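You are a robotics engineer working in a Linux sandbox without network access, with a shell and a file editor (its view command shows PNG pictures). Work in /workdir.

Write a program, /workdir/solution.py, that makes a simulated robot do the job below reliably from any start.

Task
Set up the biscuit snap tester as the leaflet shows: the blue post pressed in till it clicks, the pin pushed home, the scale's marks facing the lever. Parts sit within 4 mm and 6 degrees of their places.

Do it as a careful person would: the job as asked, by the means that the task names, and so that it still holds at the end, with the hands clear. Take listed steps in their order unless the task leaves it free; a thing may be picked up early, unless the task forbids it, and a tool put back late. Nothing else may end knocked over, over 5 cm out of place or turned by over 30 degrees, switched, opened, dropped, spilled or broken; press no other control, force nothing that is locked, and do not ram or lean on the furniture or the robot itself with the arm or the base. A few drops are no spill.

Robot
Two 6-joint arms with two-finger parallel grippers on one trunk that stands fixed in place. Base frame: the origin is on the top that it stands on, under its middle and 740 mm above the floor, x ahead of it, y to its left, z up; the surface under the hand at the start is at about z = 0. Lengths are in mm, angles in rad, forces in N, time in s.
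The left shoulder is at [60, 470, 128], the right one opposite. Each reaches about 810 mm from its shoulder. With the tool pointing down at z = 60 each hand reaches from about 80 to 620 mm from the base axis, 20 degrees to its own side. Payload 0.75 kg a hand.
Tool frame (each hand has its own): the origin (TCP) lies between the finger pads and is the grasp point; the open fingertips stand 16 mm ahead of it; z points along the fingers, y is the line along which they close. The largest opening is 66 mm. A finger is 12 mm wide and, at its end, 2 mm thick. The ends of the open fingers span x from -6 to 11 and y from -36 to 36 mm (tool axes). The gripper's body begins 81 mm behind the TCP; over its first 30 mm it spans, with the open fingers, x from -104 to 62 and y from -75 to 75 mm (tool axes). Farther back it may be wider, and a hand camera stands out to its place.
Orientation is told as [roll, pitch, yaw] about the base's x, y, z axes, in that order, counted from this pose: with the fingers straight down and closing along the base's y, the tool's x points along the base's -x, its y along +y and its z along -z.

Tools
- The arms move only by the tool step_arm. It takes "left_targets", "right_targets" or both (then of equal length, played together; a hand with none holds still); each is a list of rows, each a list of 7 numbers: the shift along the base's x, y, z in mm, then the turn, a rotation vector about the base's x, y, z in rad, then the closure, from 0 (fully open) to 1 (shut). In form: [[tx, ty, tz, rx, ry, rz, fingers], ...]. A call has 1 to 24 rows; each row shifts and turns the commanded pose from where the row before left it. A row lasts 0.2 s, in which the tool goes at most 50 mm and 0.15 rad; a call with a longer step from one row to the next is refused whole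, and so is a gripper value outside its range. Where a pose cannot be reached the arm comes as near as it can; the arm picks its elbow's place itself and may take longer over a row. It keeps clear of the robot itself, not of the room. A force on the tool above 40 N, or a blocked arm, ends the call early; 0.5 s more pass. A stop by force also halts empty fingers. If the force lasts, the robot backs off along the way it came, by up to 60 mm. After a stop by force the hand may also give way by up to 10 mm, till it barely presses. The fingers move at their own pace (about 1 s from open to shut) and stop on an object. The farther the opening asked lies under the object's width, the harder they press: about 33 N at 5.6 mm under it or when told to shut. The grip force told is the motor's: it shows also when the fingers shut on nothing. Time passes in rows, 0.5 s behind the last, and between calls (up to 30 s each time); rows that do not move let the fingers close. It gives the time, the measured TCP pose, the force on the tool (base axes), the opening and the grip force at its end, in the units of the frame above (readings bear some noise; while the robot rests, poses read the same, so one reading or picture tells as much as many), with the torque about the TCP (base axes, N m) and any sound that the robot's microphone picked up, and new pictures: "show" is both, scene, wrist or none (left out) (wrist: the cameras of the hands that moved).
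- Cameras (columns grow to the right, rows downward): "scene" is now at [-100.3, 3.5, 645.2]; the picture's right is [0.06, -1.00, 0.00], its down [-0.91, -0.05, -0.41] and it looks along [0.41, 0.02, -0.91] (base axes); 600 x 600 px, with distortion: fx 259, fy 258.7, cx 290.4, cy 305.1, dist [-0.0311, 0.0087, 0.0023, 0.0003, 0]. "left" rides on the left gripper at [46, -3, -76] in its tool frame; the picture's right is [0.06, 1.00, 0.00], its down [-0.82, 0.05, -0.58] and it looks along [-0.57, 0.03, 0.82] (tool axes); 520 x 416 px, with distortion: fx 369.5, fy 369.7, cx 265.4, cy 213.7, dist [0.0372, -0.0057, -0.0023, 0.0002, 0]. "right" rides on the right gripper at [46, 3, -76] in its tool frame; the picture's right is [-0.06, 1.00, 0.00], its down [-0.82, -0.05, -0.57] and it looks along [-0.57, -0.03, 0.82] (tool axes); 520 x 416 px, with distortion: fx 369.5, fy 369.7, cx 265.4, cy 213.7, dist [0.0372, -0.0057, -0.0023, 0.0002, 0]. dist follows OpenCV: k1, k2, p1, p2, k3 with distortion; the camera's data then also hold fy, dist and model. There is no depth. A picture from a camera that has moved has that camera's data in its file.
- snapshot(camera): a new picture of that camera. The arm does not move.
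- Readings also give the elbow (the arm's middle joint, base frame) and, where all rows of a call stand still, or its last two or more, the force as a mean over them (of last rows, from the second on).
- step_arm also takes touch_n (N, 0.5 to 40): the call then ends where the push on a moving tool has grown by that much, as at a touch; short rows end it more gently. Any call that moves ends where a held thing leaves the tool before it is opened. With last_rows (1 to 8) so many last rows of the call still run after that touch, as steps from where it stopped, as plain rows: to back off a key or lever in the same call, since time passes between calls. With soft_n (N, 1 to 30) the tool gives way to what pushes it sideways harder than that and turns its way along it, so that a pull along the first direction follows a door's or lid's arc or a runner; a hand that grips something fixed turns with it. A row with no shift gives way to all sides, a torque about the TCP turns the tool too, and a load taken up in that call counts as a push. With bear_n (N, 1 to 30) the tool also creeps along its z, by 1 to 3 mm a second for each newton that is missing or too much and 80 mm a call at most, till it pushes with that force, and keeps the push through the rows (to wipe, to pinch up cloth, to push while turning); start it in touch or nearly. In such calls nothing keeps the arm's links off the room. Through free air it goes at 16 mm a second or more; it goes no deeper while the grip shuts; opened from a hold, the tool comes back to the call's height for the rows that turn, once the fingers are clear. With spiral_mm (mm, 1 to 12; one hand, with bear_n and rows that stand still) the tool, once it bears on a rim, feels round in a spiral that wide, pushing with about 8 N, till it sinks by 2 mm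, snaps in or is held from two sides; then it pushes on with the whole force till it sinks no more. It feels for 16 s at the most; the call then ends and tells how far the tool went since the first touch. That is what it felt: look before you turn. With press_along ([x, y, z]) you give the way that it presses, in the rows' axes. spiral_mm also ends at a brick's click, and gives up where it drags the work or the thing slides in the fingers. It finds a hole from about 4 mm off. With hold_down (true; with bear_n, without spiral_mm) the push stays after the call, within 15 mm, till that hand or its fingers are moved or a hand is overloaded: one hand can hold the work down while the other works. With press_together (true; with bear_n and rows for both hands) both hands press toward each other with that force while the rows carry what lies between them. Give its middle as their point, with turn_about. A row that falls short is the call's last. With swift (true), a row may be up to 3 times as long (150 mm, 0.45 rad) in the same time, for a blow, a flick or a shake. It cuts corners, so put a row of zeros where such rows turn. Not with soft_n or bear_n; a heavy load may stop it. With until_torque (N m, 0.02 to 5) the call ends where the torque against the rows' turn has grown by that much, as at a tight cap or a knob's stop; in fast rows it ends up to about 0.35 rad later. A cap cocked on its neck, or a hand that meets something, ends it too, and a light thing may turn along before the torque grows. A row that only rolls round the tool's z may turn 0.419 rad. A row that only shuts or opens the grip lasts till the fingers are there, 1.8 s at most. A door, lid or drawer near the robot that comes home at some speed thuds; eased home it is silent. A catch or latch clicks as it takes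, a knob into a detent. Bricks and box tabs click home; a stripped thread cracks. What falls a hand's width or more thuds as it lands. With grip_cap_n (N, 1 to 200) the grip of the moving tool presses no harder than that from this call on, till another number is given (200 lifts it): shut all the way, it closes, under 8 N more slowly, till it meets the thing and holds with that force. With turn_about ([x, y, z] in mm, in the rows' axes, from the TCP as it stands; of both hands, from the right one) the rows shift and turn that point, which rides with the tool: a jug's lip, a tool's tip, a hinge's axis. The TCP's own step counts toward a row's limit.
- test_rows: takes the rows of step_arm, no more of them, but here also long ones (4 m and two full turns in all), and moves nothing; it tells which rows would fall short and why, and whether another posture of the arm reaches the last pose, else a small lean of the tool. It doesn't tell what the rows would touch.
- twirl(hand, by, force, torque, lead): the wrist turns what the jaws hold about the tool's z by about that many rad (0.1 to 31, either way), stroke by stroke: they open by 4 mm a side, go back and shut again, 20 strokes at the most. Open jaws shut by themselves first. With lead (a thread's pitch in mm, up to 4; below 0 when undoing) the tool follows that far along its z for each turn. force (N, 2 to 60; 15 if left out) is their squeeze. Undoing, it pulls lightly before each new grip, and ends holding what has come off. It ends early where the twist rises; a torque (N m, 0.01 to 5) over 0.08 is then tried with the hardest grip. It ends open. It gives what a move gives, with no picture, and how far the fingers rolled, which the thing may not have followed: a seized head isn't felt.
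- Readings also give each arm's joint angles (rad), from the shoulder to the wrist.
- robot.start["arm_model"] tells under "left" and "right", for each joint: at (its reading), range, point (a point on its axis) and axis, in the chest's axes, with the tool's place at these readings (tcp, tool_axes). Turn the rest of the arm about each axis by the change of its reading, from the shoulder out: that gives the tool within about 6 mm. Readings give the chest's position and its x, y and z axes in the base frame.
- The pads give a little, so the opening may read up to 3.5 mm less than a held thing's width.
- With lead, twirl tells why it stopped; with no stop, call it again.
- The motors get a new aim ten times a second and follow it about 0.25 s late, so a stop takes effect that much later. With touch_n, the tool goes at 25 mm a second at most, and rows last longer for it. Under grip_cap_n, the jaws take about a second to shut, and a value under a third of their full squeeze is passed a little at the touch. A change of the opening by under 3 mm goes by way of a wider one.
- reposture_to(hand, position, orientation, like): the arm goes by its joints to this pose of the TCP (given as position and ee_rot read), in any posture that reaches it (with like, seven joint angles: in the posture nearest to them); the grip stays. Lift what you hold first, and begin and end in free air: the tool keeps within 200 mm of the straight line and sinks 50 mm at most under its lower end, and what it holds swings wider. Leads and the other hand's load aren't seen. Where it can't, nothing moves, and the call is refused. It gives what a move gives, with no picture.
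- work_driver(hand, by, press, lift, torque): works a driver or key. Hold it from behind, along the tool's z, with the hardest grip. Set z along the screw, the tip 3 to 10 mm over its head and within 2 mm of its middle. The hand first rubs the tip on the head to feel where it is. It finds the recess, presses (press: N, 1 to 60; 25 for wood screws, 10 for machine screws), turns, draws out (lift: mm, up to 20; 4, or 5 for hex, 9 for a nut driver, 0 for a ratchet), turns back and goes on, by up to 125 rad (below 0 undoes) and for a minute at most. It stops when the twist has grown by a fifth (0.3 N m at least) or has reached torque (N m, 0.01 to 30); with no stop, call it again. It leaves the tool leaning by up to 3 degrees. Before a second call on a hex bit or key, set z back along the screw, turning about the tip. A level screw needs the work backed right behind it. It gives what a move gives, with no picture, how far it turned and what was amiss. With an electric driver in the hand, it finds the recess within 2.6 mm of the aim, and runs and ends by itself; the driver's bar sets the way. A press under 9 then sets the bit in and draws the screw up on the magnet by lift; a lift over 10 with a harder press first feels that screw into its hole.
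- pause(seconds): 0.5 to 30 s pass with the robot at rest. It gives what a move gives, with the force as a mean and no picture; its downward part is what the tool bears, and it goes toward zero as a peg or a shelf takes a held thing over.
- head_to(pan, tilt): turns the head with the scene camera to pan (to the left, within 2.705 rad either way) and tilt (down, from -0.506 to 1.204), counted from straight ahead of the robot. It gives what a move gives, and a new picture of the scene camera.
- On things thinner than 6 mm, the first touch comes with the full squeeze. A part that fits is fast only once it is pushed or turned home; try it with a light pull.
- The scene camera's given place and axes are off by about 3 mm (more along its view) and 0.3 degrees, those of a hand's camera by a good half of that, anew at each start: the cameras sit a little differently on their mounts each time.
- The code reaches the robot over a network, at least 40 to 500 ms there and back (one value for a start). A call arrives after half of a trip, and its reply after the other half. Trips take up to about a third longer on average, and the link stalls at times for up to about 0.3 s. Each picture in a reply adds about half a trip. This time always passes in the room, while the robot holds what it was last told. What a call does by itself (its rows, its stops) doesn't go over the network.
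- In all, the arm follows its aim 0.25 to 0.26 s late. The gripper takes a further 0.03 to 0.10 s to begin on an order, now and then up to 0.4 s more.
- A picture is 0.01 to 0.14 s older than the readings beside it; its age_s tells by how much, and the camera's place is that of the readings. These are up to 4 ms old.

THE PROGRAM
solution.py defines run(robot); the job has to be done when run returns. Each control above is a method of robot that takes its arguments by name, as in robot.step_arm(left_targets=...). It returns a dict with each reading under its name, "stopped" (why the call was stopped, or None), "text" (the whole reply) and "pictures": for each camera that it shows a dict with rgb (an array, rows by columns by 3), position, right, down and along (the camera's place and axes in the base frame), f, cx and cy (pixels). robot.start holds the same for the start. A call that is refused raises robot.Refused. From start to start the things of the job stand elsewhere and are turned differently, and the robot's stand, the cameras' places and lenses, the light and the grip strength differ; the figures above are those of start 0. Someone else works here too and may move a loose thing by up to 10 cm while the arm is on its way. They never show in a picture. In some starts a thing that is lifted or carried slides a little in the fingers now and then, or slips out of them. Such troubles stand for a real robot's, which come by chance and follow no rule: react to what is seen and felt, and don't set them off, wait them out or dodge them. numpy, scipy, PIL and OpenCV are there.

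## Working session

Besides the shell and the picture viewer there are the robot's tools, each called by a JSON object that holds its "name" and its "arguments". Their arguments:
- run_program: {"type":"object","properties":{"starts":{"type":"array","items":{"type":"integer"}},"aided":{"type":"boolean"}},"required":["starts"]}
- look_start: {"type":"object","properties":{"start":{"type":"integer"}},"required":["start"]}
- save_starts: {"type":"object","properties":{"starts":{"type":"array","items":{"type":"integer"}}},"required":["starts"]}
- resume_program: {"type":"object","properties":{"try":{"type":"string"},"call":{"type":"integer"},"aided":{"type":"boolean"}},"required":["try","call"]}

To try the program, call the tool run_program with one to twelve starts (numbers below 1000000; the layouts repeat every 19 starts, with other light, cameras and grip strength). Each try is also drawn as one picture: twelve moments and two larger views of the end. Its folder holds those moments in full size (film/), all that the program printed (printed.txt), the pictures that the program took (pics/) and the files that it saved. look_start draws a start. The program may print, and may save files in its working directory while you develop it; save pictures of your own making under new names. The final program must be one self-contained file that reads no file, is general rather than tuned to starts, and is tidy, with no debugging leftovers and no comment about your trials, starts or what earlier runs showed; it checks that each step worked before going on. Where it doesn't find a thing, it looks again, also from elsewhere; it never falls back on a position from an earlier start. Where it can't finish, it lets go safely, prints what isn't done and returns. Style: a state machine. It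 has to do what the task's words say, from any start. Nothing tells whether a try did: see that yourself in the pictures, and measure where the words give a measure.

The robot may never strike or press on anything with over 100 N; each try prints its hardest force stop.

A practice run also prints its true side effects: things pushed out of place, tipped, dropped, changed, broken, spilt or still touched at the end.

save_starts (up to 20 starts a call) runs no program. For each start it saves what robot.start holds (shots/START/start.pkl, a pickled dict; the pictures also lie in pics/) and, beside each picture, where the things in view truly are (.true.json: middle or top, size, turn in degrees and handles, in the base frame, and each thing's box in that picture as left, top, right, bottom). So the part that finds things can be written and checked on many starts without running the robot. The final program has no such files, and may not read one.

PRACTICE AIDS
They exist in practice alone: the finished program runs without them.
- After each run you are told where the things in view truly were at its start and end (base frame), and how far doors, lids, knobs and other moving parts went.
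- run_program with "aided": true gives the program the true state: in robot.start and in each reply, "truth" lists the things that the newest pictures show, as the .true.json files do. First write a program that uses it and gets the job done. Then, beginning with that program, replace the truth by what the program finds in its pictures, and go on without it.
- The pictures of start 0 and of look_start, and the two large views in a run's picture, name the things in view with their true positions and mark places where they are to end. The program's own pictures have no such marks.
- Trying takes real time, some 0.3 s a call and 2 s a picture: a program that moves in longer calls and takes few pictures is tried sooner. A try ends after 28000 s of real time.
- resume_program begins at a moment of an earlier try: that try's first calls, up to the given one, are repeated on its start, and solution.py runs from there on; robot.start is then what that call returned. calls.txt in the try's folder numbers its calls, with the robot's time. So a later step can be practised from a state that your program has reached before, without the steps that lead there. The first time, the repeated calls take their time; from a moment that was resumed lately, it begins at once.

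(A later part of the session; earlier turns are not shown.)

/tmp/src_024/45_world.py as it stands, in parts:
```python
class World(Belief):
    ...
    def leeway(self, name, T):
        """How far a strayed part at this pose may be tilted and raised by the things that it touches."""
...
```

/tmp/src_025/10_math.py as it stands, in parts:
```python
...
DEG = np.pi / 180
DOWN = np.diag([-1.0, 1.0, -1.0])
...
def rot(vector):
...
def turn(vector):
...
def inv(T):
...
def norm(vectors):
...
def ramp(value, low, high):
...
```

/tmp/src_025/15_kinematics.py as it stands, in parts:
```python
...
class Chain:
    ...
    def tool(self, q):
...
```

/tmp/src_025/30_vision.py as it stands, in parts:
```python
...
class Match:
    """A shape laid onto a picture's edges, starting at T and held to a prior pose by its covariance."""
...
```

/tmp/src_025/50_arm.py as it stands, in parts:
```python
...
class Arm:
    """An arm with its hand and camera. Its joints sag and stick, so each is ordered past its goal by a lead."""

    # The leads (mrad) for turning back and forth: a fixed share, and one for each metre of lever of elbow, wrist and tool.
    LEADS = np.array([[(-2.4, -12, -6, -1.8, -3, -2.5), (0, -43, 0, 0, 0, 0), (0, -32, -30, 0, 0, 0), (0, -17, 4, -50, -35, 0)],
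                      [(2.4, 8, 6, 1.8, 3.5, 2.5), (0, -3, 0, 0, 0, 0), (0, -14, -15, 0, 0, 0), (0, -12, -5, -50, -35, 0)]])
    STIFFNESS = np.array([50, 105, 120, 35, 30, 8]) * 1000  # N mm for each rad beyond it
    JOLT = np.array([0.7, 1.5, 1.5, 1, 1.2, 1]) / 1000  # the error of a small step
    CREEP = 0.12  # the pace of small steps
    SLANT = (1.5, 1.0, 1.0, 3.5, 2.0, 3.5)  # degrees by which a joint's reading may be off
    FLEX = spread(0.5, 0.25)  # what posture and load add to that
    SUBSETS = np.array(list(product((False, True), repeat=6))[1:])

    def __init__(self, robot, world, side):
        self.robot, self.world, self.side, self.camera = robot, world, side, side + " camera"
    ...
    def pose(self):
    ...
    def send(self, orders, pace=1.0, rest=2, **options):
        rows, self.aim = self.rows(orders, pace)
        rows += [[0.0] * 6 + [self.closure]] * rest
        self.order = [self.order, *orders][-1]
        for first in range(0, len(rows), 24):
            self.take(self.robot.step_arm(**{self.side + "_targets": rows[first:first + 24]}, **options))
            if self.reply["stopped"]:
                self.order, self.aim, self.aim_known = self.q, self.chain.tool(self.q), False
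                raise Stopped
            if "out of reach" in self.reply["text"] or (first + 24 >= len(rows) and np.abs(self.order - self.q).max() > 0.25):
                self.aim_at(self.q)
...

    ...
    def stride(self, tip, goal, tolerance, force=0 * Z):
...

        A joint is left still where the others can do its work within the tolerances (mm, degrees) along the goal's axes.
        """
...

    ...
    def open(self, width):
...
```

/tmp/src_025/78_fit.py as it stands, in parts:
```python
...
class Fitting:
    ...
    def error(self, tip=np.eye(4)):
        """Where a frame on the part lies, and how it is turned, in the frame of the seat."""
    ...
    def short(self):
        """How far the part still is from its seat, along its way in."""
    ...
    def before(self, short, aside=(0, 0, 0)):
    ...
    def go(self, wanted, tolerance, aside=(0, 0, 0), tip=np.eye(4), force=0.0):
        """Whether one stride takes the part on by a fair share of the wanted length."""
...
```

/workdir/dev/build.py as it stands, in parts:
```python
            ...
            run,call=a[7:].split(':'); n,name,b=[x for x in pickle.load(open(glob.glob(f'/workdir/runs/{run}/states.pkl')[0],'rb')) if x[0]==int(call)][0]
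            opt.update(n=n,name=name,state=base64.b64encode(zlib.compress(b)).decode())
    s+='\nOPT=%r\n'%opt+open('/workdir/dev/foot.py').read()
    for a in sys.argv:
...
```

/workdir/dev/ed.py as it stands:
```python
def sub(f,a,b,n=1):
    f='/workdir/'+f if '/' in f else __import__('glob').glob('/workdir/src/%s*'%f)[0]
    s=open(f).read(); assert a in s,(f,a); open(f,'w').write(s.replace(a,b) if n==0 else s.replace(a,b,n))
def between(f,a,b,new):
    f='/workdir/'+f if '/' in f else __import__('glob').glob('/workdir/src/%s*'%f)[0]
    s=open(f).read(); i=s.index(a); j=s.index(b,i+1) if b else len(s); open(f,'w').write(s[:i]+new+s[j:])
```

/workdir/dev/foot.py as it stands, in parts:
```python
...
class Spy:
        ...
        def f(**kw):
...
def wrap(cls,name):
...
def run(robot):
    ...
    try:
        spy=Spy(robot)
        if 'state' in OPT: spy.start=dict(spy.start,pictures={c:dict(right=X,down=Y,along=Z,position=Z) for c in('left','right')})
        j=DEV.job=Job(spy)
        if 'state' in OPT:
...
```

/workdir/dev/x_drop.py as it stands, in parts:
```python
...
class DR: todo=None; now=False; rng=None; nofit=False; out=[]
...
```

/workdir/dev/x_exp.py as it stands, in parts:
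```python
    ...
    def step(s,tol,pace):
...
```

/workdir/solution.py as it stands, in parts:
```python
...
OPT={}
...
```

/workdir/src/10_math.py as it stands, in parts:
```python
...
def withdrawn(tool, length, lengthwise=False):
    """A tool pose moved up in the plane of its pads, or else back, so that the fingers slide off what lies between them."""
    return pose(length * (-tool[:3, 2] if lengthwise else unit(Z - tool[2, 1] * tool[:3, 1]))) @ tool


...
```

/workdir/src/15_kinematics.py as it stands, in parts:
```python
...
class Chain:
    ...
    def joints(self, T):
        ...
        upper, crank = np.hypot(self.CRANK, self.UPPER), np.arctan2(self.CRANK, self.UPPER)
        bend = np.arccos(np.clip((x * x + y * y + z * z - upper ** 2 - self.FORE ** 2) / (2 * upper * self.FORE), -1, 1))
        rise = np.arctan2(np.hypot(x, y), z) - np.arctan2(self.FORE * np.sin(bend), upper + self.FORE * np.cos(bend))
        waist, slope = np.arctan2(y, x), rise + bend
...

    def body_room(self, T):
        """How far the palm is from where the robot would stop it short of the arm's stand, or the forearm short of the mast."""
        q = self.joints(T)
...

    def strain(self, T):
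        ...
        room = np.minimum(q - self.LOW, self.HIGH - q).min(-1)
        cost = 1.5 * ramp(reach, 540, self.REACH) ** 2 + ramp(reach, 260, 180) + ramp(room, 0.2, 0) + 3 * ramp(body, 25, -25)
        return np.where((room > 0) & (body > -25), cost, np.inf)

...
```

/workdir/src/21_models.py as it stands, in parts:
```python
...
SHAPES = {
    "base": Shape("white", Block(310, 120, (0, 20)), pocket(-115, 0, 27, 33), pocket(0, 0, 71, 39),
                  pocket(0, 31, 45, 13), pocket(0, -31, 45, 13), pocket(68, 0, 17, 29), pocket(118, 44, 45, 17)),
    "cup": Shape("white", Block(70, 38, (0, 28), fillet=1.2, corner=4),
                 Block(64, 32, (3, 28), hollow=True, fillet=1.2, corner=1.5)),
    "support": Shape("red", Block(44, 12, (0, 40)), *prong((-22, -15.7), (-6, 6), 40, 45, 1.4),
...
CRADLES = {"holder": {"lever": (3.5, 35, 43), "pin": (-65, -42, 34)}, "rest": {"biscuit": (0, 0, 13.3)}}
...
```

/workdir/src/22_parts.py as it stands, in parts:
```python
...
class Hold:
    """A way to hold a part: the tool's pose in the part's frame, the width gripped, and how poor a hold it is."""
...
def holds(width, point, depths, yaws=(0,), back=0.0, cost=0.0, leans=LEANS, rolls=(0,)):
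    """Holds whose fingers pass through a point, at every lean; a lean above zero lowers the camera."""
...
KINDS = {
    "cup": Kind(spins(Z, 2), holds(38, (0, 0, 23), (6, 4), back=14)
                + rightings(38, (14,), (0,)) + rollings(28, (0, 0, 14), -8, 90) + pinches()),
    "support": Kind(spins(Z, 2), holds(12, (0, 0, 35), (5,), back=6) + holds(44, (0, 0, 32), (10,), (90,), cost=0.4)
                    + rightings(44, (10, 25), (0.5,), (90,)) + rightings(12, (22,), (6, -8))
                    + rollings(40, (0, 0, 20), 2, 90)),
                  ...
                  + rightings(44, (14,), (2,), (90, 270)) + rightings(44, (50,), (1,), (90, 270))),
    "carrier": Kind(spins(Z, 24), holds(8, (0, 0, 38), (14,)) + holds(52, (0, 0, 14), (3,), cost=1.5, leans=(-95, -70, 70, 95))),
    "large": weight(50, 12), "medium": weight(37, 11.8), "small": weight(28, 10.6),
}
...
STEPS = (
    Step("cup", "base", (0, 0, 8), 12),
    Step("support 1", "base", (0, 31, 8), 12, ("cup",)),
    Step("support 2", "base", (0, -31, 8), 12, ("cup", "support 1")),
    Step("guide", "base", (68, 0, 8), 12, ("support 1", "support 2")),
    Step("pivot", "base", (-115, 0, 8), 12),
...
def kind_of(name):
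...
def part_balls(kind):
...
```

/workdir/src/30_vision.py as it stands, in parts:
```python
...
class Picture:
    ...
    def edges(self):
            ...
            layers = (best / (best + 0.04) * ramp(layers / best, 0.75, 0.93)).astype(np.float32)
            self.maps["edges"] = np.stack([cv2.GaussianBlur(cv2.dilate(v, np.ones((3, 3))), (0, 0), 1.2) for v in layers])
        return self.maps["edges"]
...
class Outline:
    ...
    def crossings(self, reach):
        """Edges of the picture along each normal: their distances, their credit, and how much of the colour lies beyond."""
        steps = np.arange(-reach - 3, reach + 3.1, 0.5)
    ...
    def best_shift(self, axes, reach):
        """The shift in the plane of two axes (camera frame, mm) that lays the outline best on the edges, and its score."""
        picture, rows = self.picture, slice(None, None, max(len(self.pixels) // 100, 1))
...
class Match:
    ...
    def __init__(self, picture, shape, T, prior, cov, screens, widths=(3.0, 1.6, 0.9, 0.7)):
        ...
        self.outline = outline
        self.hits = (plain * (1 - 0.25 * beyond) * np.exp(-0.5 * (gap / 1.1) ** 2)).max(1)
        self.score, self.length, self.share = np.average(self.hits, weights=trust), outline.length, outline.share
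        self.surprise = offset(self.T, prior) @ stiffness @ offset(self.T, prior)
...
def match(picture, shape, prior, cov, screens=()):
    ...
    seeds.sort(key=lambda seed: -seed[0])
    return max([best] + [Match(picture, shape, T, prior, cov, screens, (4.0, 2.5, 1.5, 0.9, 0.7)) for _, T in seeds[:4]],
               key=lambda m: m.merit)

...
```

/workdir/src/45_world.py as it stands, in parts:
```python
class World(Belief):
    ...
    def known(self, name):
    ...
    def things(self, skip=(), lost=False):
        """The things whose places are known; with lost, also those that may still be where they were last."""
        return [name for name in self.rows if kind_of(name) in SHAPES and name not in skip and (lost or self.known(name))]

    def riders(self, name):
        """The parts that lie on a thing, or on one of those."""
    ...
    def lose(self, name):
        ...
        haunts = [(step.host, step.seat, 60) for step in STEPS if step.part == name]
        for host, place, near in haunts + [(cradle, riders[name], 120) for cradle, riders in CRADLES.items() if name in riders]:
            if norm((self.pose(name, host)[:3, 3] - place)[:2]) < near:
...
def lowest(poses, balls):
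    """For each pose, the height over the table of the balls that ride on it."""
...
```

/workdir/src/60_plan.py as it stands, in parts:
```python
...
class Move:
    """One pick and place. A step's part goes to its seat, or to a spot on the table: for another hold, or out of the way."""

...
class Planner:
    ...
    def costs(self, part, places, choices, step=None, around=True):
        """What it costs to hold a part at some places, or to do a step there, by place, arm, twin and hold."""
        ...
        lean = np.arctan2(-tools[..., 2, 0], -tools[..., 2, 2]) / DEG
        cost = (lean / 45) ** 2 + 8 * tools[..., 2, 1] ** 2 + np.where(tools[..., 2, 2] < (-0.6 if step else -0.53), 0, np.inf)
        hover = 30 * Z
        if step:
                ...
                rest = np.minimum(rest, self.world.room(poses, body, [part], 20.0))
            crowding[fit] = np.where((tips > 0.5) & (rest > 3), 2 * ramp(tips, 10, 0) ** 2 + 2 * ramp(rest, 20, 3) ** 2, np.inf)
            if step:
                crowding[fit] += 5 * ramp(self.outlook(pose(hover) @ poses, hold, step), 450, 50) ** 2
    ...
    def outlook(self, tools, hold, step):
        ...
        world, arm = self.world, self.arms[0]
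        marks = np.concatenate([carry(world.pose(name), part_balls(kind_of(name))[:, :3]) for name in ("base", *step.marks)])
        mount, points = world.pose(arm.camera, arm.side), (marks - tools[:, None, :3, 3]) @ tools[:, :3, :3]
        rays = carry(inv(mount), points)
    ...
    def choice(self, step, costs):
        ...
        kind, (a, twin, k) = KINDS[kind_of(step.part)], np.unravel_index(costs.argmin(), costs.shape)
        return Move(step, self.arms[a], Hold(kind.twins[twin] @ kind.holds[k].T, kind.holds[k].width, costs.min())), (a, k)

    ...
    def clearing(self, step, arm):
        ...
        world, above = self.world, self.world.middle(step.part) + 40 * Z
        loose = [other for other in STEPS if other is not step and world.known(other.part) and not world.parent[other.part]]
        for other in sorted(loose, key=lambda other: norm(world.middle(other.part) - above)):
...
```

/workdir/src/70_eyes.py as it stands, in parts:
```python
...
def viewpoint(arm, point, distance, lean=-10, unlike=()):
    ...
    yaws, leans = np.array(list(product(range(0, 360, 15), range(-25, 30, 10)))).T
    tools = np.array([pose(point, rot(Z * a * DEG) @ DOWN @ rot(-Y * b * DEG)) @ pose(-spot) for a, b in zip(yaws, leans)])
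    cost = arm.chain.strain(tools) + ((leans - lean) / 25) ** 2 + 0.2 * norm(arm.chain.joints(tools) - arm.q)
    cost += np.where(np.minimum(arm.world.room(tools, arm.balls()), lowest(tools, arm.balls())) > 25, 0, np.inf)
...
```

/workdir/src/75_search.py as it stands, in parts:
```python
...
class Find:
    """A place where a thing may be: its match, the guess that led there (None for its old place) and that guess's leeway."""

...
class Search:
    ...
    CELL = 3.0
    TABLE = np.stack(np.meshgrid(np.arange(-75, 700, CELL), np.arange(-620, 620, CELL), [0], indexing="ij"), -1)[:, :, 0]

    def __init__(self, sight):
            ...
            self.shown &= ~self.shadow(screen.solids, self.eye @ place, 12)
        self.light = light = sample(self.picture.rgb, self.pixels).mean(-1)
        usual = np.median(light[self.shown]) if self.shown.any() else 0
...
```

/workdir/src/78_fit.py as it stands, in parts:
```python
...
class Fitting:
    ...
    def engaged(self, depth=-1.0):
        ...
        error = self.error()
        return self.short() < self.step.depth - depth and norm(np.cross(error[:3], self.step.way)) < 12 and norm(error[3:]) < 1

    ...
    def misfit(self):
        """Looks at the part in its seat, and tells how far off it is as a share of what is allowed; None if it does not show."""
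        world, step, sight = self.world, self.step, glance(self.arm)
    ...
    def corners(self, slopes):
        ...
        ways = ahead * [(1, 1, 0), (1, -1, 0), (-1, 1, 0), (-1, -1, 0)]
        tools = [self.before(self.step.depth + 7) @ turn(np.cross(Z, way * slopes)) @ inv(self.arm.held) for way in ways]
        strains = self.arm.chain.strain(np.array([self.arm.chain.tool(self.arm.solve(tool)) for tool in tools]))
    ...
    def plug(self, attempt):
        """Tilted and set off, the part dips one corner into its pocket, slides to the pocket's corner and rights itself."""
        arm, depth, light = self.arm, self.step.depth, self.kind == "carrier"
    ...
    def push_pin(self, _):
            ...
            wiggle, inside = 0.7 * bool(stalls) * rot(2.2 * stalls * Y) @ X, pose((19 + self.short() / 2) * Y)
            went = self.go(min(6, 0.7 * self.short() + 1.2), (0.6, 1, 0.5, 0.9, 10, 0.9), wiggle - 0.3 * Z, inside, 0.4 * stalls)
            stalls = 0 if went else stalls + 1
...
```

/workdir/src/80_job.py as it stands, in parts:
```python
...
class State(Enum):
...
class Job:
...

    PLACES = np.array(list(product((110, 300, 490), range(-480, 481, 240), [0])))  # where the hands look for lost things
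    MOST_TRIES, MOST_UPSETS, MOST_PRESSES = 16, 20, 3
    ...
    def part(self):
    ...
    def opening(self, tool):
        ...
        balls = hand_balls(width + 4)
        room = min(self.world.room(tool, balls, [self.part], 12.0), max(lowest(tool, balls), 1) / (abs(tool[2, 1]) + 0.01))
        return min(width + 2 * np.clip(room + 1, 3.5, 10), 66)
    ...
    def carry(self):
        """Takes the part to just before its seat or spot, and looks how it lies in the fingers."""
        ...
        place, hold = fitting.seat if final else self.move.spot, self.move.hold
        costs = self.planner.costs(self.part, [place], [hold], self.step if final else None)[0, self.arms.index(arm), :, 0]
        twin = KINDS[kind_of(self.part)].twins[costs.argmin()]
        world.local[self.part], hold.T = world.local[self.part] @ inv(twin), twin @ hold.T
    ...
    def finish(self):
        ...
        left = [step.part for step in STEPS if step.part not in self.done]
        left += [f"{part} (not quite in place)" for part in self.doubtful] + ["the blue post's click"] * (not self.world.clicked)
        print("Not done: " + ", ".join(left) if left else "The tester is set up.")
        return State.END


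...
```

```bash
cd /workdir && cat > /tmp/e9.py <<'E'
import sys; sys.path.insert(0,'/workdir/dev')
from ed import *
sub('75','self.light = light = sample','light = sample')
s=open('/workdir/dev/build.py').read()
s=s.replace("opt.update(n=n,name=name,state=base64.b64encode(zlib.compress(b)).decode())",
"""arm=max(pickle.loads(b)['arms'],key=lambda x:x['reply']['clock'])
            opt.setdefault('multi',[]).append(dict(n=n,name=name,state=base64.b64encode(zlib.compress(b)).decode(),clock=arm['reply']['clock'])); print(run,n,name,arm['reply']['clock'])""")
open('/workdir/dev/build.py','w').write(s)
s=open('/workdir/dev/foot.py').read()
s=s.replace("        spy=Spy(robot)\n","        spy=Spy(robot)\n        if 'multi' in OPT: OPT.update(min(OPT['multi'],key=lambda m:abs(m['clock']-robot.start['clock']))); print('resumed',OPT['n'],OPT['clock'],robot.start['clock'])\n")
open('/workdir/dev/foot.py','w').write(s)
E
python3 /tmp/e9.py; grep -n "\.hits\|\.light" dev/*.py | head; awk 'length>126{print FILENAME": "FNR": "length}' src/*.py; export OMP_NUM_THREADS=1 OPENBLAS_NUM_THREADS=1; python3 dev/build.py truth && (time python3 dev/fake.py 7 & time python3 dev/fake.py 5; wait) 2>&1 | grep -v "^$\|user\|sys"
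```

```text
dev/lib.py:24:            ok=m.hits[k]>.4 if hasattr(m,'hits') else True
src/15_kinematics.py: 44: 128
src/22_parts.py: 76: 129
src/45_world.py: 69: 128
src/50_arm.py: 21: 128
src/60_plan.py: 28: 127
src/60_plan.py: 45: 128
src/78_fit.py: 24: 127
src/78_fit.py: 34: 129
src/78_fit.py: 200: 129
src/80_job.py: 384: 129
2391 lines
The tester is set up.
calls 408 pics 87 sim 724.1000000000192 cpu 25 real 25
real	0m25.117s
The tester is set up.
calls 478 pics 95 sim 880.1000000000449 cpu 32 real 32
real	0m32.559s
```

```bash
cd /workdir && export OMP_NUM_THREADS=1 OPENBLAS_NUM_THREADS=1; time python3 dev/se.py '021*' 2>&1 | tail -20; grep "RECOVER\|GIVEUP" runs/025_start102/log.txt | tail -8; grep "RECOVER\|GIVEUP" runs/024_start76/log.txt | head -3;  grep "RECOVER\|GIVEUP" runs/025_start99/log.txt | head -5; grep "RECOVER\|GIVEUP" runs/025_start100/log.txt | head -8
```

```text
  File "/workdir/src/75_search.py", line 142, in best
    best = max(best, self.scan(name, floors))
                     ~~~~~~~~~^^^^^^^^^^^^^^
  File "/workdir/src/75_search.py", line 118, in scan
    evidence = self.evidence(shape.colour, clear)
  File "/workdir/src/75_search.py", line 56, in evidence
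    gx, gy = np.gradient(cv2.GaussianBlur(np.log(self.light + 25), (0, 0), 0.7))
                                                 ^^^^^^^^^^
AttributeError: 'Search' object has no attribute 'light'. Did you mean: 'sight'?
"""

The above exception was the direct cause of the following exception:

Traceback (most recent call last):
  File "/workdir/dev/se.py", line 37, in <module>
    for l in Pool(2).imap(one,[os.path.basename(d) for a in sys.argv[1:] for d in sorted(glob.glob(f'/workdir/runs/{a}'))]): print(l,flush=True)
             ~~~~~~~~~~~~^^^^^^^^^^^^^^^^^^^^^^^^^^^^^^^^^^^^^^^^^^^^^^^^^^^^^^^^^^^^^^^^^^^^^^^^^^^^^^^^^^^^^^^^^^^^^^^^^^
AttributeError: 'Search' object has no attribute 'light'
 385   857 RECOVER lever right
 487  1262 RECOVER pin right
 546  1375 RECOVER scale left
 705  1832   GIVEUP scale
 722  1865 RECOVER carrier left
 777  1991 RECOVER large right
 837  2120 RECOVER medium right
 919  2293 RECOVER small right
  53   190 RECOVER cup left
  64   220   GIVEUP cup
  80   256 RECOVER support 1 left
  26    61 RECOVER cup left
  71   151 RECOVER support 1 left
  86   177   GIVEUP support 1
 101   206 RECOVER support 2 left
 171   360 RECOVER guide left
  67   186 RECOVER cup left
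 111   293   GIVEUP cup
 123   321 RECOVER support 1 left
 206   505 RECOVER support 2 left
 303   729 RECOVER guide left
 445  1103   GIVEUP guide
 460  1140 RECOVER pivot left
 526  1289 RECOVER biscuit left
real	0m7.508s
user	0m14.239s
sys	0m0.216s
```

```bash
cd /workdir && cat > /tmp/e10.py <<'E'
import sys; sys.path.insert(0,'/workdir/dev')
from ed import *
sub('75','        light = sample','        self.light = light = sample')
E
python3 /tmp/e10.py; export OMP_NUM_THREADS=1 OPENBLAS_NUM_THREADS=1; time python3 dev/se.py '021*' 2>&1 | tail -20 | cut -c1-200;  awk 'length>120{n++} END{print n}' src/*.py; awk 'length>120{print FILENAME":"FNR": "$0}' src/*.py | sed 's/src.//; s/  */ /g' | cut -c1-60
```

```text
48 9s bas90 lea70 hol87 res85 cup89 sca88 piv84 gui81 sup87 sup86 lar81 med84 sma84 carrier NONE56
49 7s bas95 lea71 hol88 res84 cup88 sca82 piv88 gui86(3mm -6 0) sup88 sup87 lar87 med85 sma81 car88
50 14s bas87 lea79 hol65 res87 cup88 sca92 piv90 gui76(3mm -11 0) sup85 sup81 lar78 med77 sma78 carrier NONE47
53 7s bas87 lea75 hol85 res89 cup86 sca78 piv83 gui86 sup81 sup85 lar84 med77 sma78 car85
54 7s bas95 lea82 hol83 res91 cup90 sca94 piv81 gui89 sup84 sup86 lar78 med76 sma78 carrier NONE58
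55 13s bas86 lea77(19mm -0 0) hol88 res89 cup81(15mm 0 0) sca86 piv85 gui85 sup86 sup83 lar78 med81 sma78 car83
56 6s bas89 lea74 hol84 res88 cup86 sca74 piv82 gui79 sup82 sup77 lar77 med77 sma86 car82
62 12s bas93 lea76 hol79 res81 cup88 sca89 piv85 gui83 sup86 sup90 lar80 med84 sma69 car70
64 9s bas93 lea82 hol79 res84 cup85 sca75 piv73(1mm 89 -0) gui77(3mm 90 -0) sup86 sup88 lar89 med79 sma73 car77
68 7s bas90 lea78(18mm -1 0) hol82 res86 cup87 sca80 piv87 gui83 sup82 sup78 lar81 med75 sma74 car75
69 15s bas83 lea80 hol60 res85 cup86 sca92 piv91 gui77(1mm -9 0) sup84 sup79 lar76 med75 sma78 carrier NONE51
73 9s bas93 lea70 hol87 res91 cup90 sca94 piv80 gui86 sup86 sup83 lar80 med81 sma76 carrier NONE56
34
10_math.py:66: """A tool pose moved up in the plane of its p
15_kinematics.py:34: bend = np.arccos(np.clip((x * x + y * y
15_kinematics.py:44: """How far the palm is from where the r
15_kinematics.py:56: cost = 1.5 * ramp(reach, 540, self.REAC
22_parts.py:76: "carrier": Kind(spins(Z, 24), holds(8, (0, 0
30_vision.py:66: self.maps["edges"] = np.stack([cv2.Gaussian
30_vision.py:124: """Edges of the picture along each normal:
30_vision.py:141: """The shift in the plane of two axes (cam
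30_vision.py:223: return max([best] + [Match(picture, shape,
45_world.py:25: return [name for name in self.rows if kind_o
45_world.py:69: for host, place, near in haunts + [(cradle, 
50_arm.py:20: # The leads (mrad) for turning back and forth:
50_arm.py:21: LEADS = np.array([[(-2.4, -12, -6, -1.8, -3, -
50_arm.py:22: [(2.4, 8, 6, 1.8, 3.5, 2.5), (0, -3, 0, 0, 0, 
50_arm.py:131: if "out of reach" in self.reply["text"] or (f
50_arm.py:190: A joint is left still where the others can do
60_plan.py:5: """One pick and place. A step's part goes to i
60_plan.py:28: cost = (lean / 45) ** 2 + 8 * tools[..., 2, 1
60_plan.py:45: crowding[fit] = np.where((tips > 0.5) & (rest
60_plan.py:54: marks = np.concatenate([carry(world.pose(name
60_plan.py:100: return Move(step, self.arms[a], Hold(kind.tw
60_plan.py:125: loose = [other for other in STEPS if other i
70_eyes.py:120: tools = np.array([pose(point, rot(Z * a * DE
75_search.py:4: """A place where a thing may be: its match, 
75_search.py:19: TABLE = np.stack(np.meshgrid(np.arange(-75,
78_fit.py:24: return self.short() < self.step.depth - depth 
78_fit.py:34: """Looks at the part in its seat, and tells ho
78_fit.py:108: tools = [self.before(self.step.depth + 7) @ t
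78_fit.py:113: """Tilted and set off, the part dips one corn
78_fit.py:200: went = self.go(min(6, 0.7 * self.short() + 1.
80_job.py:26: PLACES = np.array(list(product((110, 300, 490)
80_job.py:101: room = min(self.world.room(tool, balls, [self
80_job.py:251: costs = self.planner.costs(self.part, [place]
80_job.py:384: left += [f"{part} (not quite in place)" for p
real	0m58.412s
user	1m53.768s
sys	0m1.467s
```

```bash
cd /workdir && cat > /tmp/e11.py <<'E'
import sys; sys.path.insert(0,'/workdir/dev')
from ed import *
sub('10','A tool pose moved up in the plane of its pads, or else back, so that the fingers slide off what lies between them.','A tool pose moved up in the plane of its pads, or else back, so that the fingers slide off a part.')
sub('15','''        bend = np.arccos(np.clip((x * x + y * y + z * z - upper ** 2 - self.FORE ** 2) / (2 * upper * self.FORE), -1, 1))
''','''        cosine = (x * x + y * y + z * z - upper ** 2 - self.FORE ** 2) / (2 * upper * self.FORE)
        bend = np.arccos(np.clip(cosine, -1, 1))
''')
sub('15',"How far the palm is from where the robot would stop it short of the arm's stand, or the forearm short of the mast.","The room left till the robot stops the palm short of the arm's stand, or the forearm short of the mast.")
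sub('15','''        cost = 1.5 * ramp(reach, 540, self.REACH) ** 2 + ramp(reach, 260, 180) + ramp(room, 0.2, 0) + 3 * ramp(body, 25, -25)
        return np.where((room > 0) & (body > -25), cost, np.inf)''','''        cost = 1.5 * ramp(reach, 540, self.REACH) ** 2 + ramp(reach, 260, 180) + ramp(room, 0.2, 0)
        return np.where((room > 0) & (body > -25), cost + 3 * ramp(body, 25, -25), np.inf)''')
sub('22','''holds(8, (0, 0, 38), (14,)) + holds(52,''','''holds(8, (0, 0, 38), (14,))
                    + holds(52,''')
sub('30','''            self.maps["edges"] = np.stack([cv2.GaussianBlur(cv2.dilate(v, np.ones((3, 3))), (0, 0), 1.2) for v in layers])''',
'''            self.maps["edges"] = np.stack([cv2.GaussianBlur(cv2.dilate(layer, np.ones((3, 3))), (0, 0), 1.2)
                                           for layer in layers])''')
sub('30','Edges of the picture along each normal: their distances, their credit, and how much of the colour lies beyond.',"The picture's edges along each normal: their distances, their credit, and the own colour beyond them.")
sub('30','The shift in the plane of two axes (camera frame, mm) that lays the outline best on the edges, and its score.','The shift along two axes (camera frame, mm) that lays the outline best on the edges, and its score.')
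sub('30','''    return max([best] + [Match(picture, shape, T, prior, cov, screens, (4.0, 2.5, 1.5, 0.9, 0.7)) for _, T in seeds[:4]],
               key=lambda m: m.merit)''','''    others = [Match(picture, shape, T, prior, cov, screens, (4.0, 2.5, 1.5, 0.9, 0.7)) for _, T in seeds[:4]]
    return max([best] + others, key=lambda found: found.merit)''')
sub('30','''        self.hits = (plain''','''        hits = (plain''')
sub('30','np.average(self.hits,','np.average(hits,')
sub('45','''        return [name for name in self.rows if kind_of(name) in SHAPES and name not in skip and (lost or self.known(name))]''',
'''        return [name for name in self.rows
                if kind_of(name) in SHAPES and name not in skip and (lost or self.known(name))]''')
sub('45','''        for host, place, near in haunts + [(cradle, riders[name], 120) for cradle, riders in CRADLES.items() if name in riders]:''',
'''        haunts += [(cradle, riders[name], 120) for cradle, riders in CRADLES.items() if name in riders]
        for host, place, near in haunts:''')
between('50','    # The leads (mrad)','    STIFFNESS =','''    # The leads (mrad) for turning back and for turning forth: a fixed share, then a share for each metre of the lever
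    # that the elbow, the wrist and the tool have on a joint.
    LEADS = np.array([
        [(-2.4, -12, -6, -1.8, -3, -2.5), (0, -43, 0, 0, 0, 0), (0, -32, -30, 0, 0, 0), (0, -17, 4, -50, -35, 0)],
        [(2.4, 8, 6, 1.8, 3.5, 2.5), (0, -3, 0, 0, 0, 0), (0, -14, -15, 0, 0, 0), (0, -12, -5, -50, -35, 0)]])
''')
sub('50','''            if "out of reach" in self.reply["text"] or (first + 24 >= len(rows) and np.abs(self.order - self.q).max() > 0.25):''',
'''            astray = first + 24 >= len(rows) and np.abs(self.order - self.q).max() > 0.25
            if astray or "out of reach" in self.reply["text"]:''')
sub('50',"A joint is left still where the others can do its work within the tolerances (mm, degrees) along the goal's axes.","A joint is left still where the others can do its work within the tolerances (mm, degrees; the goal's axes).")
sub('60',"One pick and place. A step's part goes to its seat, or to a spot on the table: for another hold, or out of the way.","One pick and place: to the part's seat, or to a spot on the table for another hold or out of the way.")
sub('60','''        cost = (lean / 45) ** 2 + 8 * tools[..., 2, 1] ** 2 + np.where(tools[..., 2, 2] < (-0.6 if step else -0.53), 0, np.inf)
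''','''        steep = tools[..., 2, 2] < (-0.6 if step else -0.53)
        cost = np.where(steep, (lean / 45) ** 2 + 8 * tools[..., 2, 1] ** 2, np.inf)
''')
sub('60','''            crowding[fit] = np.where((tips > 0.5) & (rest > 3), 2 * ramp(tips, 10, 0) ** 2 + 2 * ramp(rest, 20, 3) ** 2, np.inf)
''','''            tight = 2 * ramp(tips, 10, 0) ** 2 + 2 * ramp(rest, 20, 3) ** 2
            crowding[fit] = np.where((tips > 0.5) & (rest > 3), tight, np.inf)
''')
sub('60','''        marks = np.concatenate([carry(world.pose(name), part_balls(kind_of(name))[:, :3]) for name in ("base", *step.marks)])''',
'''        marks = np.concatenate([carry(world.pose(name), part_balls(kind_of(name))[:, :3])
                                for name in ("base", *step.marks)])''')
sub('60','''        return Move(step, self.arms[a], Hold(kind.twins[twin] @ kind.holds[k].T, kind.holds[k].width, costs.min())), (a, k)''',
'''        hold = Hold(kind.twins[twin] @ kind.holds[k].T, kind.holds[k].width, costs.min())
        return Move(step, self.arms[a], hold), (a, k)''')
sub('60','''        loose = [other for other in STEPS if other is not step and world.known(other.part) and not world.parent[other.part]]''',
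'''        loose = [other for other in STEPS
                 if other is not step and world.known(other.part) and not world.parent[other.part]]''')
sub('70','''    tools = np.array([pose(point, rot(Z * a * DEG) @ DOWN @ rot(-Y * b * DEG)) @ pose(-spot) for a, b in zip(yaws, leans)])''',
'''    tools = np.array([pose(point, rot(Z * a * DEG) @ DOWN @ rot(-Y * b * DEG)) @ pose(-spot)
                      for a, b in zip(yaws, leans)])''')
sub('75',"A place where a thing may be: its match, the guess that led there (None for its old place) and that guess's leeway.","Where a thing may be: its match, the guess that led there (None for its old place) and that guess's leeway.")
sub('75','''    TABLE = np.stack(np.meshgrid(np.arange(-75, 700, CELL), np.arange(-620, 620, CELL), [0], indexing="ij"), -1)[:, :, 0]''',
'''    TABLE = np.stack(np.mgrid[-75:700:CELL, -620:620:CELL, :1], -1)[:, :, 0]''')
sub('78','''        return self.short() < self.step.depth - depth and norm(np.cross(error[:3], self.step.way)) < 12 and norm(error[3:]) < 1''',
'''        in_line = norm(np.cross(error[:3], self.step.way)) < 12 and norm(error[3:]) < 1
        return in_line and self.short() < self.step.depth - depth''')
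sub('78',"Looks at the part in its seat, and tells how far off it is as a share of what is allowed; None if it does not show.","How far off its seat the part is seen, as a share of what is allowed; None if it does not show.")
sub('78','''        tools = [self.before(self.step.depth + 7) @ turn(np.cross(Z, way * slopes)) @ inv(self.arm.held) for way in ways]''',
'''        above = self.before(self.step.depth + 7)
        tools = [above @ turn(np.cross(Z, way * slopes)) @ inv(self.arm.held) for way in ways]''')
sub('78',"Tilted and set off, the part dips one corner into its pocket, slides to the pocket's corner and rights itself.","The tilted part dips one corner into its pocket, slides to the pocket's corner and rights itself.")
sub('78','''            went = self.go(min(6, 0.7 * self.short() + 1.2), (0.6, 1, 0.5, 0.9, 10, 0.9), wiggle - 0.3 * Z, inside, 0.4 * stalls)''',
'''            stride = min(6, 0.7 * self.short() + 1.2)
            went = self.go(stride, (0.6, 1, 0.5, 0.9, 10, 0.9), wiggle - 0.3 * Z, inside, 0.4 * stalls)''')
sub('80','# where the hands look for lost things','# where to look for lost things')
sub('80','''        room = min(self.world.room(tool, balls, [self.part], 12.0), max(lowest(tool, balls), 1) / (abs(tool[2, 1]) + 0.01))''',
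'''        to_table = max(lowest(tool, balls), 1) / (abs(tool[2, 1]) + 0.01)
        room = min(self.world.room(tool, balls, [self.part], 12.0), to_table)''')
sub('80','''        costs = self.planner.costs(self.part, [place], [hold], self.step if final else None)[0, self.arms.index(arm), :, 0]
        twin = KINDS[kind_of(self.part)].twins[costs.argmin()]''','''        costs = self.planner.costs(self.part, [place], [hold], self.step if final else None)
        twin = KINDS[kind_of(self.part)].twins[costs[0, self.arms.index(arm)].argmin()]''')
sub('80','''        left += [f"{part} (not quite in place)" for part in self.doubtful] + ["the blue post's click"] * (not self.world.clicked)
''','''        left += [f"{part} (not quite in place)" for part in self.doubtful]
        if not self.world.clicked:
            left.append("the blue post's click")
''')
E
cat dev/ed.py; python3 /tmp/e11.py; awk 'length>120{print FILENAME":"FNR": "$0}' src/*.py; sed -n 18,28p src/50_arm.py; python3 -c "
import numpy as np
a=np.stack(np.meshgrid(np.arange(-75, 700, 3.), np.arange(-620, 620, 3.), [0], indexing='ij'), -1)[:, :, 0]; b=np.stack(np.mgrid[-75:700:3., -620:620:3., :1], -1)[:, :, 0]; print(a.shape,b.shape,abs(a-b).max())"
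```

```text
def sub(f,a,b,n=1):
    f='/workdir/'+f if '/' in f else __import__('glob').glob('/workdir/src/%s*'%f)[0]
    s=open(f).read(); assert a in s,(f,a); open(f,'w').write(s.replace(a,b) if n==0 else s.replace(a,b,n))
def between(f,a,b,new):
    f='/workdir/'+f if '/' in f else __import__('glob').glob('/workdir/src/%s*'%f)[0]
    s=open(f).read(); i=s.index(a); j=s.index(b,i+1) if b else len(s); open(f,'w').write(s[:i]+new+s[j:])
    """An arm with its hand and camera. Its joints sag and stick, so each is ordered past its goal by a lead."""

    # The leads (mrad) for turning back and for turning forth: a fixed share, then a share for each metre of the lever
    # that the elbow, the wrist and the tool have on a joint.
    LEADS = np.array([
        [(-2.4, -12, -6, -1.8, -3, -2.5), (0, -43, 0, 0, 0, 0), (0, -32, -30, 0, 0, 0), (0, -17, 4, -50, -35, 0)],
        [(2.4, 8, 6, 1.8, 3.5, 2.5), (0, -3, 0, 0, 0, 0), (0, -14, -15, 0, 0, 0), (0, -12, -5, -50, -35, 0)]])
    STIFFNESS = np.array([50, 105, 120, 35, 30, 8]) * 1000  # N mm for each rad beyond it
    JOLT = np.array([0.7, 1.5, 1.5, 1, 1.2, 1]) / 1000  # the error of a small step
    CREEP = 0.12  # the pace of small steps
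    SLANT = (1.5, 1.0, 1.0, 3.5, 2.0, 3.5)  # degrees by which a joint's reading may be off
(259, 414, 3) (259, 414, 3) 0.0
```

```bash
cd /workdir && cat > dev/x_one.py <<'E'

DROPS=[]
@wrap(Job,'choose')
def _(f,s):
    if not hasattr(DR,'first'):
        DR.first=s.goal.part; gone=[p for p in s.done if s.world.parent[p] is None or p=='biscuit' and s.world.parent[p]!='base']
        DR.nofit=any(p not in('cup','scale') for p in gone)
        for st in STEPS: st.marks=tuple(m for m in st.marks if m not in gone)
    if DR.first in s.done: print('ONE',DR.first,'on',s.world.parent[DR.first],'tries',s.tries); return State.END
    return f(s)
E
export OMP_NUM_THREADS=1 OPENBLAS_NUM_THREADS=1; python3 dev/build.py truth && python3 dev/fake.py 7; python3 dev/build.py resume=025_start95:444 resume=025_start96:836 resume=025_start103:832 resume=025_start110:861 resume=025_start101:697 resume=025_start102:546 resume=025_start98:582 resume=024_start76:53 resume=025_start99:71 resume=025_start100:67 resume=025_start100:303 resume=025_start95:399 extra=dev/x_drop.py extra=dev/x_one.py; head -3 runs/023_start68/calls.txt | cut -c1-100; sed -n 52,54p runs/024_start76/calls.txt | cut -c1-100
```

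```text
2411 lines
The tester is set up.
calls 478 pics 95 sim 880.1000000000449 cpu 33 real 32
025_start95 444 RECOVER 1050.4
025_start96 836 RECOVER 2067.8
025_start103 832 RECOVER 2037.1
025_start110 861 RECOVER 2236.8
025_start101 697 RECOVER 1621.1
025_start102 546 RECOVER 1375.1
025_start98 582 RECOVER 1365.2
024_start76 53 RECOVER 190.0
025_start99 71 RECOVER 150.7
025_start100 67 RECOVER 185.9
025_start100 303 RECOVER 728.8
025_start95 399 RECOVER 951.9
2456 lines
1 2.0 s step_arm
2 2.8 s reposture_to
3 7.2 s step_arm
52 188.8 s step_arm
53 190.0 s reposture_to
54 191.1 s step_arm
```

{"name": "resume_program", "arguments": {"try": "024_start76", "call": 53}}

```text
start 76: the program ran to its end; ended at 232 s after 16 calls; force stops 0; side effects: bt tray is still touched; picture: runs/026_start76/film.png
truly, at the start (base frame, mm): tester base middle [142.0, 114.0, 10.0], turned -90.0 degrees; guide post middle [254.0, 361.0, 43.0], turned -101.0 degrees; biscuit support middle [394.0, 80.0, 23.0], turned 74.0 degrees; biscuit support middle [20.0, 326.0, 23.0], turned -27.0 degrees; crumb cup middle [319.0, 475.0, 14.0], turned -33.0 degrees; scale plate middle [357.0, 176.0, 50.0], turned -26.0 degrees; finger biscuit middle [448.0, 392.0, 19.0], turned -118.0 degrees; lever arm middle [362.0, -353.0, 37.0], turned -91.0 degrees; pivot pin middle [297.0, -284.0, 34.0], turned -91.0 degrees; weight carrier middle [585.0, -231.0, 30.0], turned -54.0 degrees; large weight middle [294.0, 31.0, 6.0], turned 49.0 degrees; medium weight middle [250.0, -148.0, 6.0], turned 94.0 degrees; small weight middle [314.0, -88.0, 5.0], turned 36.0 degrees; pivot post middle [409.0, 307.0, 44.0], turned -92.0 degrees; biscuit rest middle [448.0, 392.0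, 7.0], turned -118.0 degrees; leaflet middle [603.0, 78.0, 133.0], turned -93.0 degrees
truly, at the end (base frame, mm): tester base middle [142.0, 114.0, 10.0], turned -90.0 degrees; guide post middle [254.0, 361.0, 43.0], turned -101.0 degrees; biscuit support middle [394.0, 80.0, 23.0], turned 74.0 degrees; biscuit support middle [20.0, 326.0, 23.0], turned -27.0 degrees; crumb cup middle [352.0, 397.0, 41.0], turned -52.0 degrees; scale plate middle [357.0, 176.0, 50.0], turned -26.0 degrees; finger biscuit middle [448.0, 392.0, 19.0], turned -118.0 degrees; lever arm middle [362.0, -353.0, 37.0], turned -91.0 degrees; pivot pin middle [297.0, -284.0, 34.0], turned -91.0 degrees; weight carrier middle [585.0, -231.0, 30.0], turned -54.0 degrees; large weight middle [294.0, 31.0, 6.0], turned 49.0 degrees; medium weight middle [250.0, -148.0, 6.0], turned 94.0 degrees; small weight middle [314.0, -88.0, 5.0], turned 36.0 degrees; pivot post middle [409.0, 307.0, 44.0], turned -92.0 degrees; biscuit rest middle [448.0, 392.0, 7.0], turned -118.0 degrees; lever holder middle [327.0, -349.0, 20.0], turned -91.0 degrees
resumed 53 190.0 190.0
Traceback (most recent call last):
  File "solution.py", line 2405, in run
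    restore(j,zlib.decompress(base64.b64decode(OPT['state']))); DEV.n=OPT['n']; j.run(State[OPT['name']])
                                                                                ~~~~~^^^^^^^^^^^^^^^^^^^^
  File "solution.py", line 1924, in run
    state = getattr(self, state.name.lower())()
  File "solution.py", line 2309, in <lambda>
    f=getattr(cls,name); setattr(cls,name,lambda s,*a,**k: g(f,s,*a,**k))
                                                           ~^^^^^^^^^^^^
  File "solution.py", line 2417, in _
    DR.rng=np.random.default_rng(int(abs(np.asarray(s.robot.start['pictures']['scene']['rgb']).sum()))%100000+OPT.get('seed',0))
                                                    ~~~~~~~~~~~~~~~~~~~~~~~~~^^^^^^^^^
KeyError: 'scene'
calls 69 pics 3 sim 232.0 cpu 12 real 53
```

{"name": "resume_program", "arguments": {"try": "025_start99", "call": 71}}

```text
start 99: the program ran to its end; ended at 199 s after 18 calls; force stops 0; side effects: bt support0 is still touched; picture: runs/027_start99/film.png
truly, at the start (base frame, mm): tester base middle [323.0, 7.0, 10.0], turned -103.0 degrees; guide post middle [329.0, 262.0, 43.0], turned -127.0 degrees; biscuit support middle [415.0, 285.0, 23.0], turned 172.0 degrees; biscuit support middle [77.0, 269.0, 23.0], turned -139.0 degrees; crumb cup middle [197.0, 318.0, 14.0], turned -134.0 degrees; scale plate middle [341.0, 321.0, 50.0], turned -139.0 degrees; finger biscuit middle [327.0, 451.0, 19.0], turned -77.0 degrees; lever arm middle [465.0, -352.0, 37.0], turned -115.0 degrees; pivot pin middle [434.0, -262.0, 34.0], turned -115.0 degrees; weight carrier middle [139.0, -253.0, 30.0], turned -10.0 degrees; large weight middle [166.0, -98.0, 6.0], turned -151.0 degrees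; medium weight middle [215.0, -218.0, 6.0], turned -132.0 degrees; small weight middle [80.0, -93.0, 5.0], turned 60.0 degrees; pivot post middle [478.0, 326.0, 44.0], turned 81.0 degrees; leaflet middle [550.0, 21.0, 133.0], turned -95.0 degrees; biscuit rest middle [327.0, 451.0, 7.0], turned -77.0 degrees
truly, at the end (base frame, mm): tester base middle [323.0, 7.0, 10.0], turned -103.0 degrees; guide post middle [329.0, 262.0, 43.0], turned -127.0 degrees; biscuit support middle [391.0, 176.0, 29.0], turned -94.0 degrees; biscuit support middle [77.0, 269.0, 23.0], turned -139.0 degrees; crumb cup middle [322.0, 7.0, 22.0], turned 77.0 degrees; scale plate middle [341.0, 321.0, 50.0], turned -139.0 degrees; finger biscuit middle [327.0, 451.0, 19.0], turned -77.0 degrees; lever arm middle [465.0, -352.0, 37.0], turned -115.0 degrees; pivot pin middle [434.0, -262.0, 34.0], turned -115.0 degrees; weight carrier middle [139.0, -253.0, 30.0], turned -10.0 degrees; large weight middle [166.0, -98.0, 6.0], turned -151.0 degrees; medium weight middle [215.0, -218.0, 6.0], turned -132.0 degrees; small weight middle [80.0, -93.0, 5.0], turned 60.0 degrees; pivot post middle [478.0, 326.0, 44.0], turned 81.0 degrees; leaflet middle [550.0, 21.0, 133.0], turned -95.0 degrees; biscuit rest middle [327.0, 451.0, 7.0], turned -77.0 degrees
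resumed 71 150.7 150.7
Traceback (most recent call last):
  File "solution.py", line 2405, in run
    restore(j,zlib.decompress(base64.b64decode(OPT['state']))); DEV.n=OPT['n']; j.run(State[OPT['name']])
                                                                                ~~~~~^^^^^^^^^^^^^^^^^^^^
  File "solution.py", line 1924, in run
    state = getattr(self, state.name.lower())()
  File "solution.py", line 2309, in <lambda>
    f=getattr(cls,name); setattr(cls,name,lambda s,*a,**k: g(f,s,*a,**k))
                                                           ~^^^^^^^^^^^^
  File "solution.py", line 2417, in _
    DR.rng=np.random.default_rng(int(abs(np.asarray(s.robot.start['pictures']['scene']['rgb']).sum()))%100000+OPT.get('seed',0))
                                                    ~~~~~~~~~~~~~~~~~~~~~~~~~^^^^^^^^^
KeyError: 'scene'
calls 89 pics 4 sim 199.0 cpu 18 real 63
```

{"name": "resume_program", "arguments": {"try": "025_start95", "call": 444}}

```text
start 95: the program ran to its end; ended at 1156 s after 19 calls; force stops 0; side effects: bt lever is still touched; picture: runs/028_start95/film.png
truly, at the start (base frame, mm): tester base middle [142.0, 114.0, 10.0], turned -90.0 degrees; guide post middle [254.0, 361.0, 43.0], turned -101.0 degrees; biscuit support middle [394.0, 80.0, 23.0], turned 74.0 degrees; biscuit support middle [20.0, 326.0, 23.0], turned -27.0 degrees; crumb cup middle [319.0, 475.0, 14.0], turned -33.0 degrees; scale plate middle [357.0, 176.0, 50.0], turned -26.0 degrees; finger biscuit middle [448.0, 392.0, 19.0], turned -118.0 degrees; lever arm middle [362.0, -353.0, 37.0], turned -91.0 degrees; pivot pin middle [297.0, -284.0, 34.0], turned -91.0 degrees; weight carrier middle [585.0, -231.0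, 30.0], turned -54.0 degrees; large weight middle [294.0, 31.0, 6.0], turned 49.0 degrees; medium weight middle [250.0, -148.0, 6.0], turned 94.0 degrees; small weight middle [314.0, -88.0, 5.0], turned 36.0 degrees; pivot post middle [409.0, 307.0, 44.0], turned -92.0 degrees; biscuit rest middle [448.0, 392.0, 7.0], turned -118.0 degrees; leaflet middle [603.0, 78.0, 133.0], turned -93.0 degrees
truly, at the end (base frame, mm): tester base middle [142.0, 114.0, 10.0], turned -90.0 degrees; guide post middle [141.0, 47.0, 51.0], turned 90.0 degrees; biscuit support middle [173.0, 114.0, 31.0], turned 90.0 degrees; biscuit support middle [111.0, 114.0, 31.0], turned -90.0 degrees; crumb cup middle [142.0, 114.0, 22.0], turned -90.0 degrees; scale plate middle [357.0, 176.0, 50.0], turned -26.0 degrees; finger biscuit middle [430.0, 338.0, 6.0], turned -107.0 degrees; lever arm middle [328.0, -352.0, 55.0], turned -91.0 degrees; pivot pin middle [287.0, -283.0, 34.0], turned -93.0 degrees; weight carrier middle [585.0, -231.0, 30.0], turned -54.0 degrees; large weight middle [294.0, 31.0, 6.0], turned 49.0 degrees; medium weight middle [250.0, -148.0, 6.0], turned 94.0 degrees; small weight middle [314.0, -88.0, 5.0], turned 36.0 degrees; pivot post middle [143.0, 229.0, 52.0], turned -90.0 degrees; lever holder middle [327.0, -349.0, 20.0], turned -91.0 degrees; biscuit rest middle [448.0, 392.0, 7.0], turned -118.0 degrees
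resumed 444 1050.4 1050.4
Traceback (most recent call last):
  File "solution.py", line 2405, in run
    restore(j,zlib.decompress(base64.b64decode(OPT['state']))); DEV.n=OPT['n']; j.run(State[OPT['name']])
                                                                                ~~~~~^^^^^^^^^^^^^^^^^^^^
  File "solution.py", line 1924, in run
    state = getattr(self, state.name.lower())()
  File "solution.py", line 2309, in <lambda>
    f=getattr(cls,name); setattr(cls,name,lambda s,*a,**k: g(f,s,*a,**k))
                                                           ~^^^^^^^^^^^^
  File "solution.py", line 2417, in _
    DR.rng=np.random.default_rng(int(abs(np.asarray(s.robot.start['pictures']['scene']['rgb']).sum()))%100000+OPT.get('seed',0))
                                                    ~~~~~~~~~~~~~~~~~~~~~~~~~^^^^^^^^^
KeyError: 'scene'
calls 463 pics 4 sim 1155.5 cpu 129 real 201
```

{"name": "resume_program", "arguments": {"try": "025_start96", "call": 836}}

```text
start 96: the program ran to its end; ended at 2174 s after 21 calls; force stops 0; side effects: bt small is still touched; picture: runs/029_start96/film.png
truly, at the start (base frame, mm): tester base middle [294.0, 111.0, 10.0], turned -144.0 degrees; guide post middle [373.0, 427.0, 43.0], turned -85.0 degrees; biscuit support middle [212.0, 560.0, 23.0], turned -114.0 degrees; biscuit support middle [609.0, 464.0, 23.0], turned -92.0 degrees; crumb cup middle [216.0, 351.0, 14.0], turned 144.0 degrees; scale plate middle [461.0, 482.0, 50.0], turned -108.0 degrees; finger biscuit middle [366.0, 543.0, 19.0], turned -85.0 degrees; lever arm middle [441.0, -241.0, 37.0], turned -83.0 degrees; pivot pin middle [368.0, -181.0, 34.0], turned -83.0 degrees; weight carrier middle [341.0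, -416.0, 30.0], turned -168.0 degrees; large weight middle [221.0, -99.0, 6.0], turned -57.0 degrees; medium weight middle [114.0, -120.0, 6.0], turned -8.0 degrees; small weight middle [126.0, -317.0, 5.0], turned -62.0 degrees; pivot post middle [404.0, 287.0, 44.0], turned 0.0 degrees; leaflet middle [604.0, 112.0, 133.0], turned -90.0 degrees; lever holder middle [406.0, -242.0, 20.0], turned -83.0 degrees
truly, at the end (base frame, mm): tester base middle [294.0, 111.0, 10.0], turned -144.0 degrees; guide post middle [239.0, 71.0, 51.0], turned 36.0 degrees; biscuit support middle [275.0, 136.0, 31.0], turned 36.0 degrees; biscuit support middle [312.0, 86.0, 31.0], turned -144.0 degrees; crumb cup middle [293.0, 111.0, 22.0], turned 36.0 degrees; scale plate middle [225.0, 6.0, 58.0], turned -144.0 degrees; finger biscuit middle [292.0, 112.0, 53.0], turned -144.0 degrees; lever arm middle [303.0, 117.0, 74.0], turned -144.0 degrees; pivot pin middle [383.0, 183.0, 81.0], turned -144.0 degrees; weight carrier middle [198.0, 40.0, 105.0], turned -92.0 degrees; large weight middle [197.0, 40.0, 97.0], turned -108.0 degrees; medium weight middle [198.0, 41.0, 109.0], turned 61.0 degrees; small weight middle [169.0, -195.0, 35.0], turned -106.0 degrees; pivot post middle [386.0, 179.0, 52.0], turned -143.0 degrees; lever holder middle [406.0, -241.0, 20.0], turned -83.0 degrees; biscuit rest middle [366.0, 543.0, 7.0], turned -85.0 degrees
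resumed 836 2067.8 2067.8
Traceback (most recent call last):
  File "solution.py", line 2405, in run
    restore(j,zlib.decompress(base64.b64decode(OPT['state']))); DEV.n=OPT['n']; j.run(State[OPT['name']])
                                                                                ~~~~~^^^^^^^^^^^^^^^^^^^^
  File "solution.py", line 1924, in run
    state = getattr(self, state.name.lower())()
  File "solution.py", line 2309, in <lambda>
    f=getattr(cls,name); setattr(cls,name,lambda s,*a,**k: g(f,s,*a,**k))
                                                           ~^^^^^^^^^^^^
  File "solution.py", line 2417, in _
    DR.rng=np.random.default_rng(int(abs(np.asarray(s.robot.start['pictures']['scene']['rgb']).sum()))%100000+OPT.get('seed',0))
                                                    ~~~~~~~~~~~~~~~~~~~~~~~~~^^^^^^^^^
KeyError: 'scene'
calls 857 pics 4 sim 2173.4 cpu 50 real 115
```

```bash
cd /workdir && sed -i 's/^DROPS=\[\]/DR.todo=[]/' dev/x_one.py; python3 dev/build.py resume=025_start95:444 resume=025_start96:836 resume=024_start76:53 resume=025_start99:71 resume=025_start100:67 extra=dev/x_drop.py extra=dev/x_one.py; rm -rf runs/*/pics
```

```text
025_start95 444 RECOVER 1050.4
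025_start96 836 RECOVER 2067.8
024_start76 53 RECOVER 190.0
025_start99 71 RECOVER 150.7
025_start100 67 RECOVER 185.9
2456 lines
```

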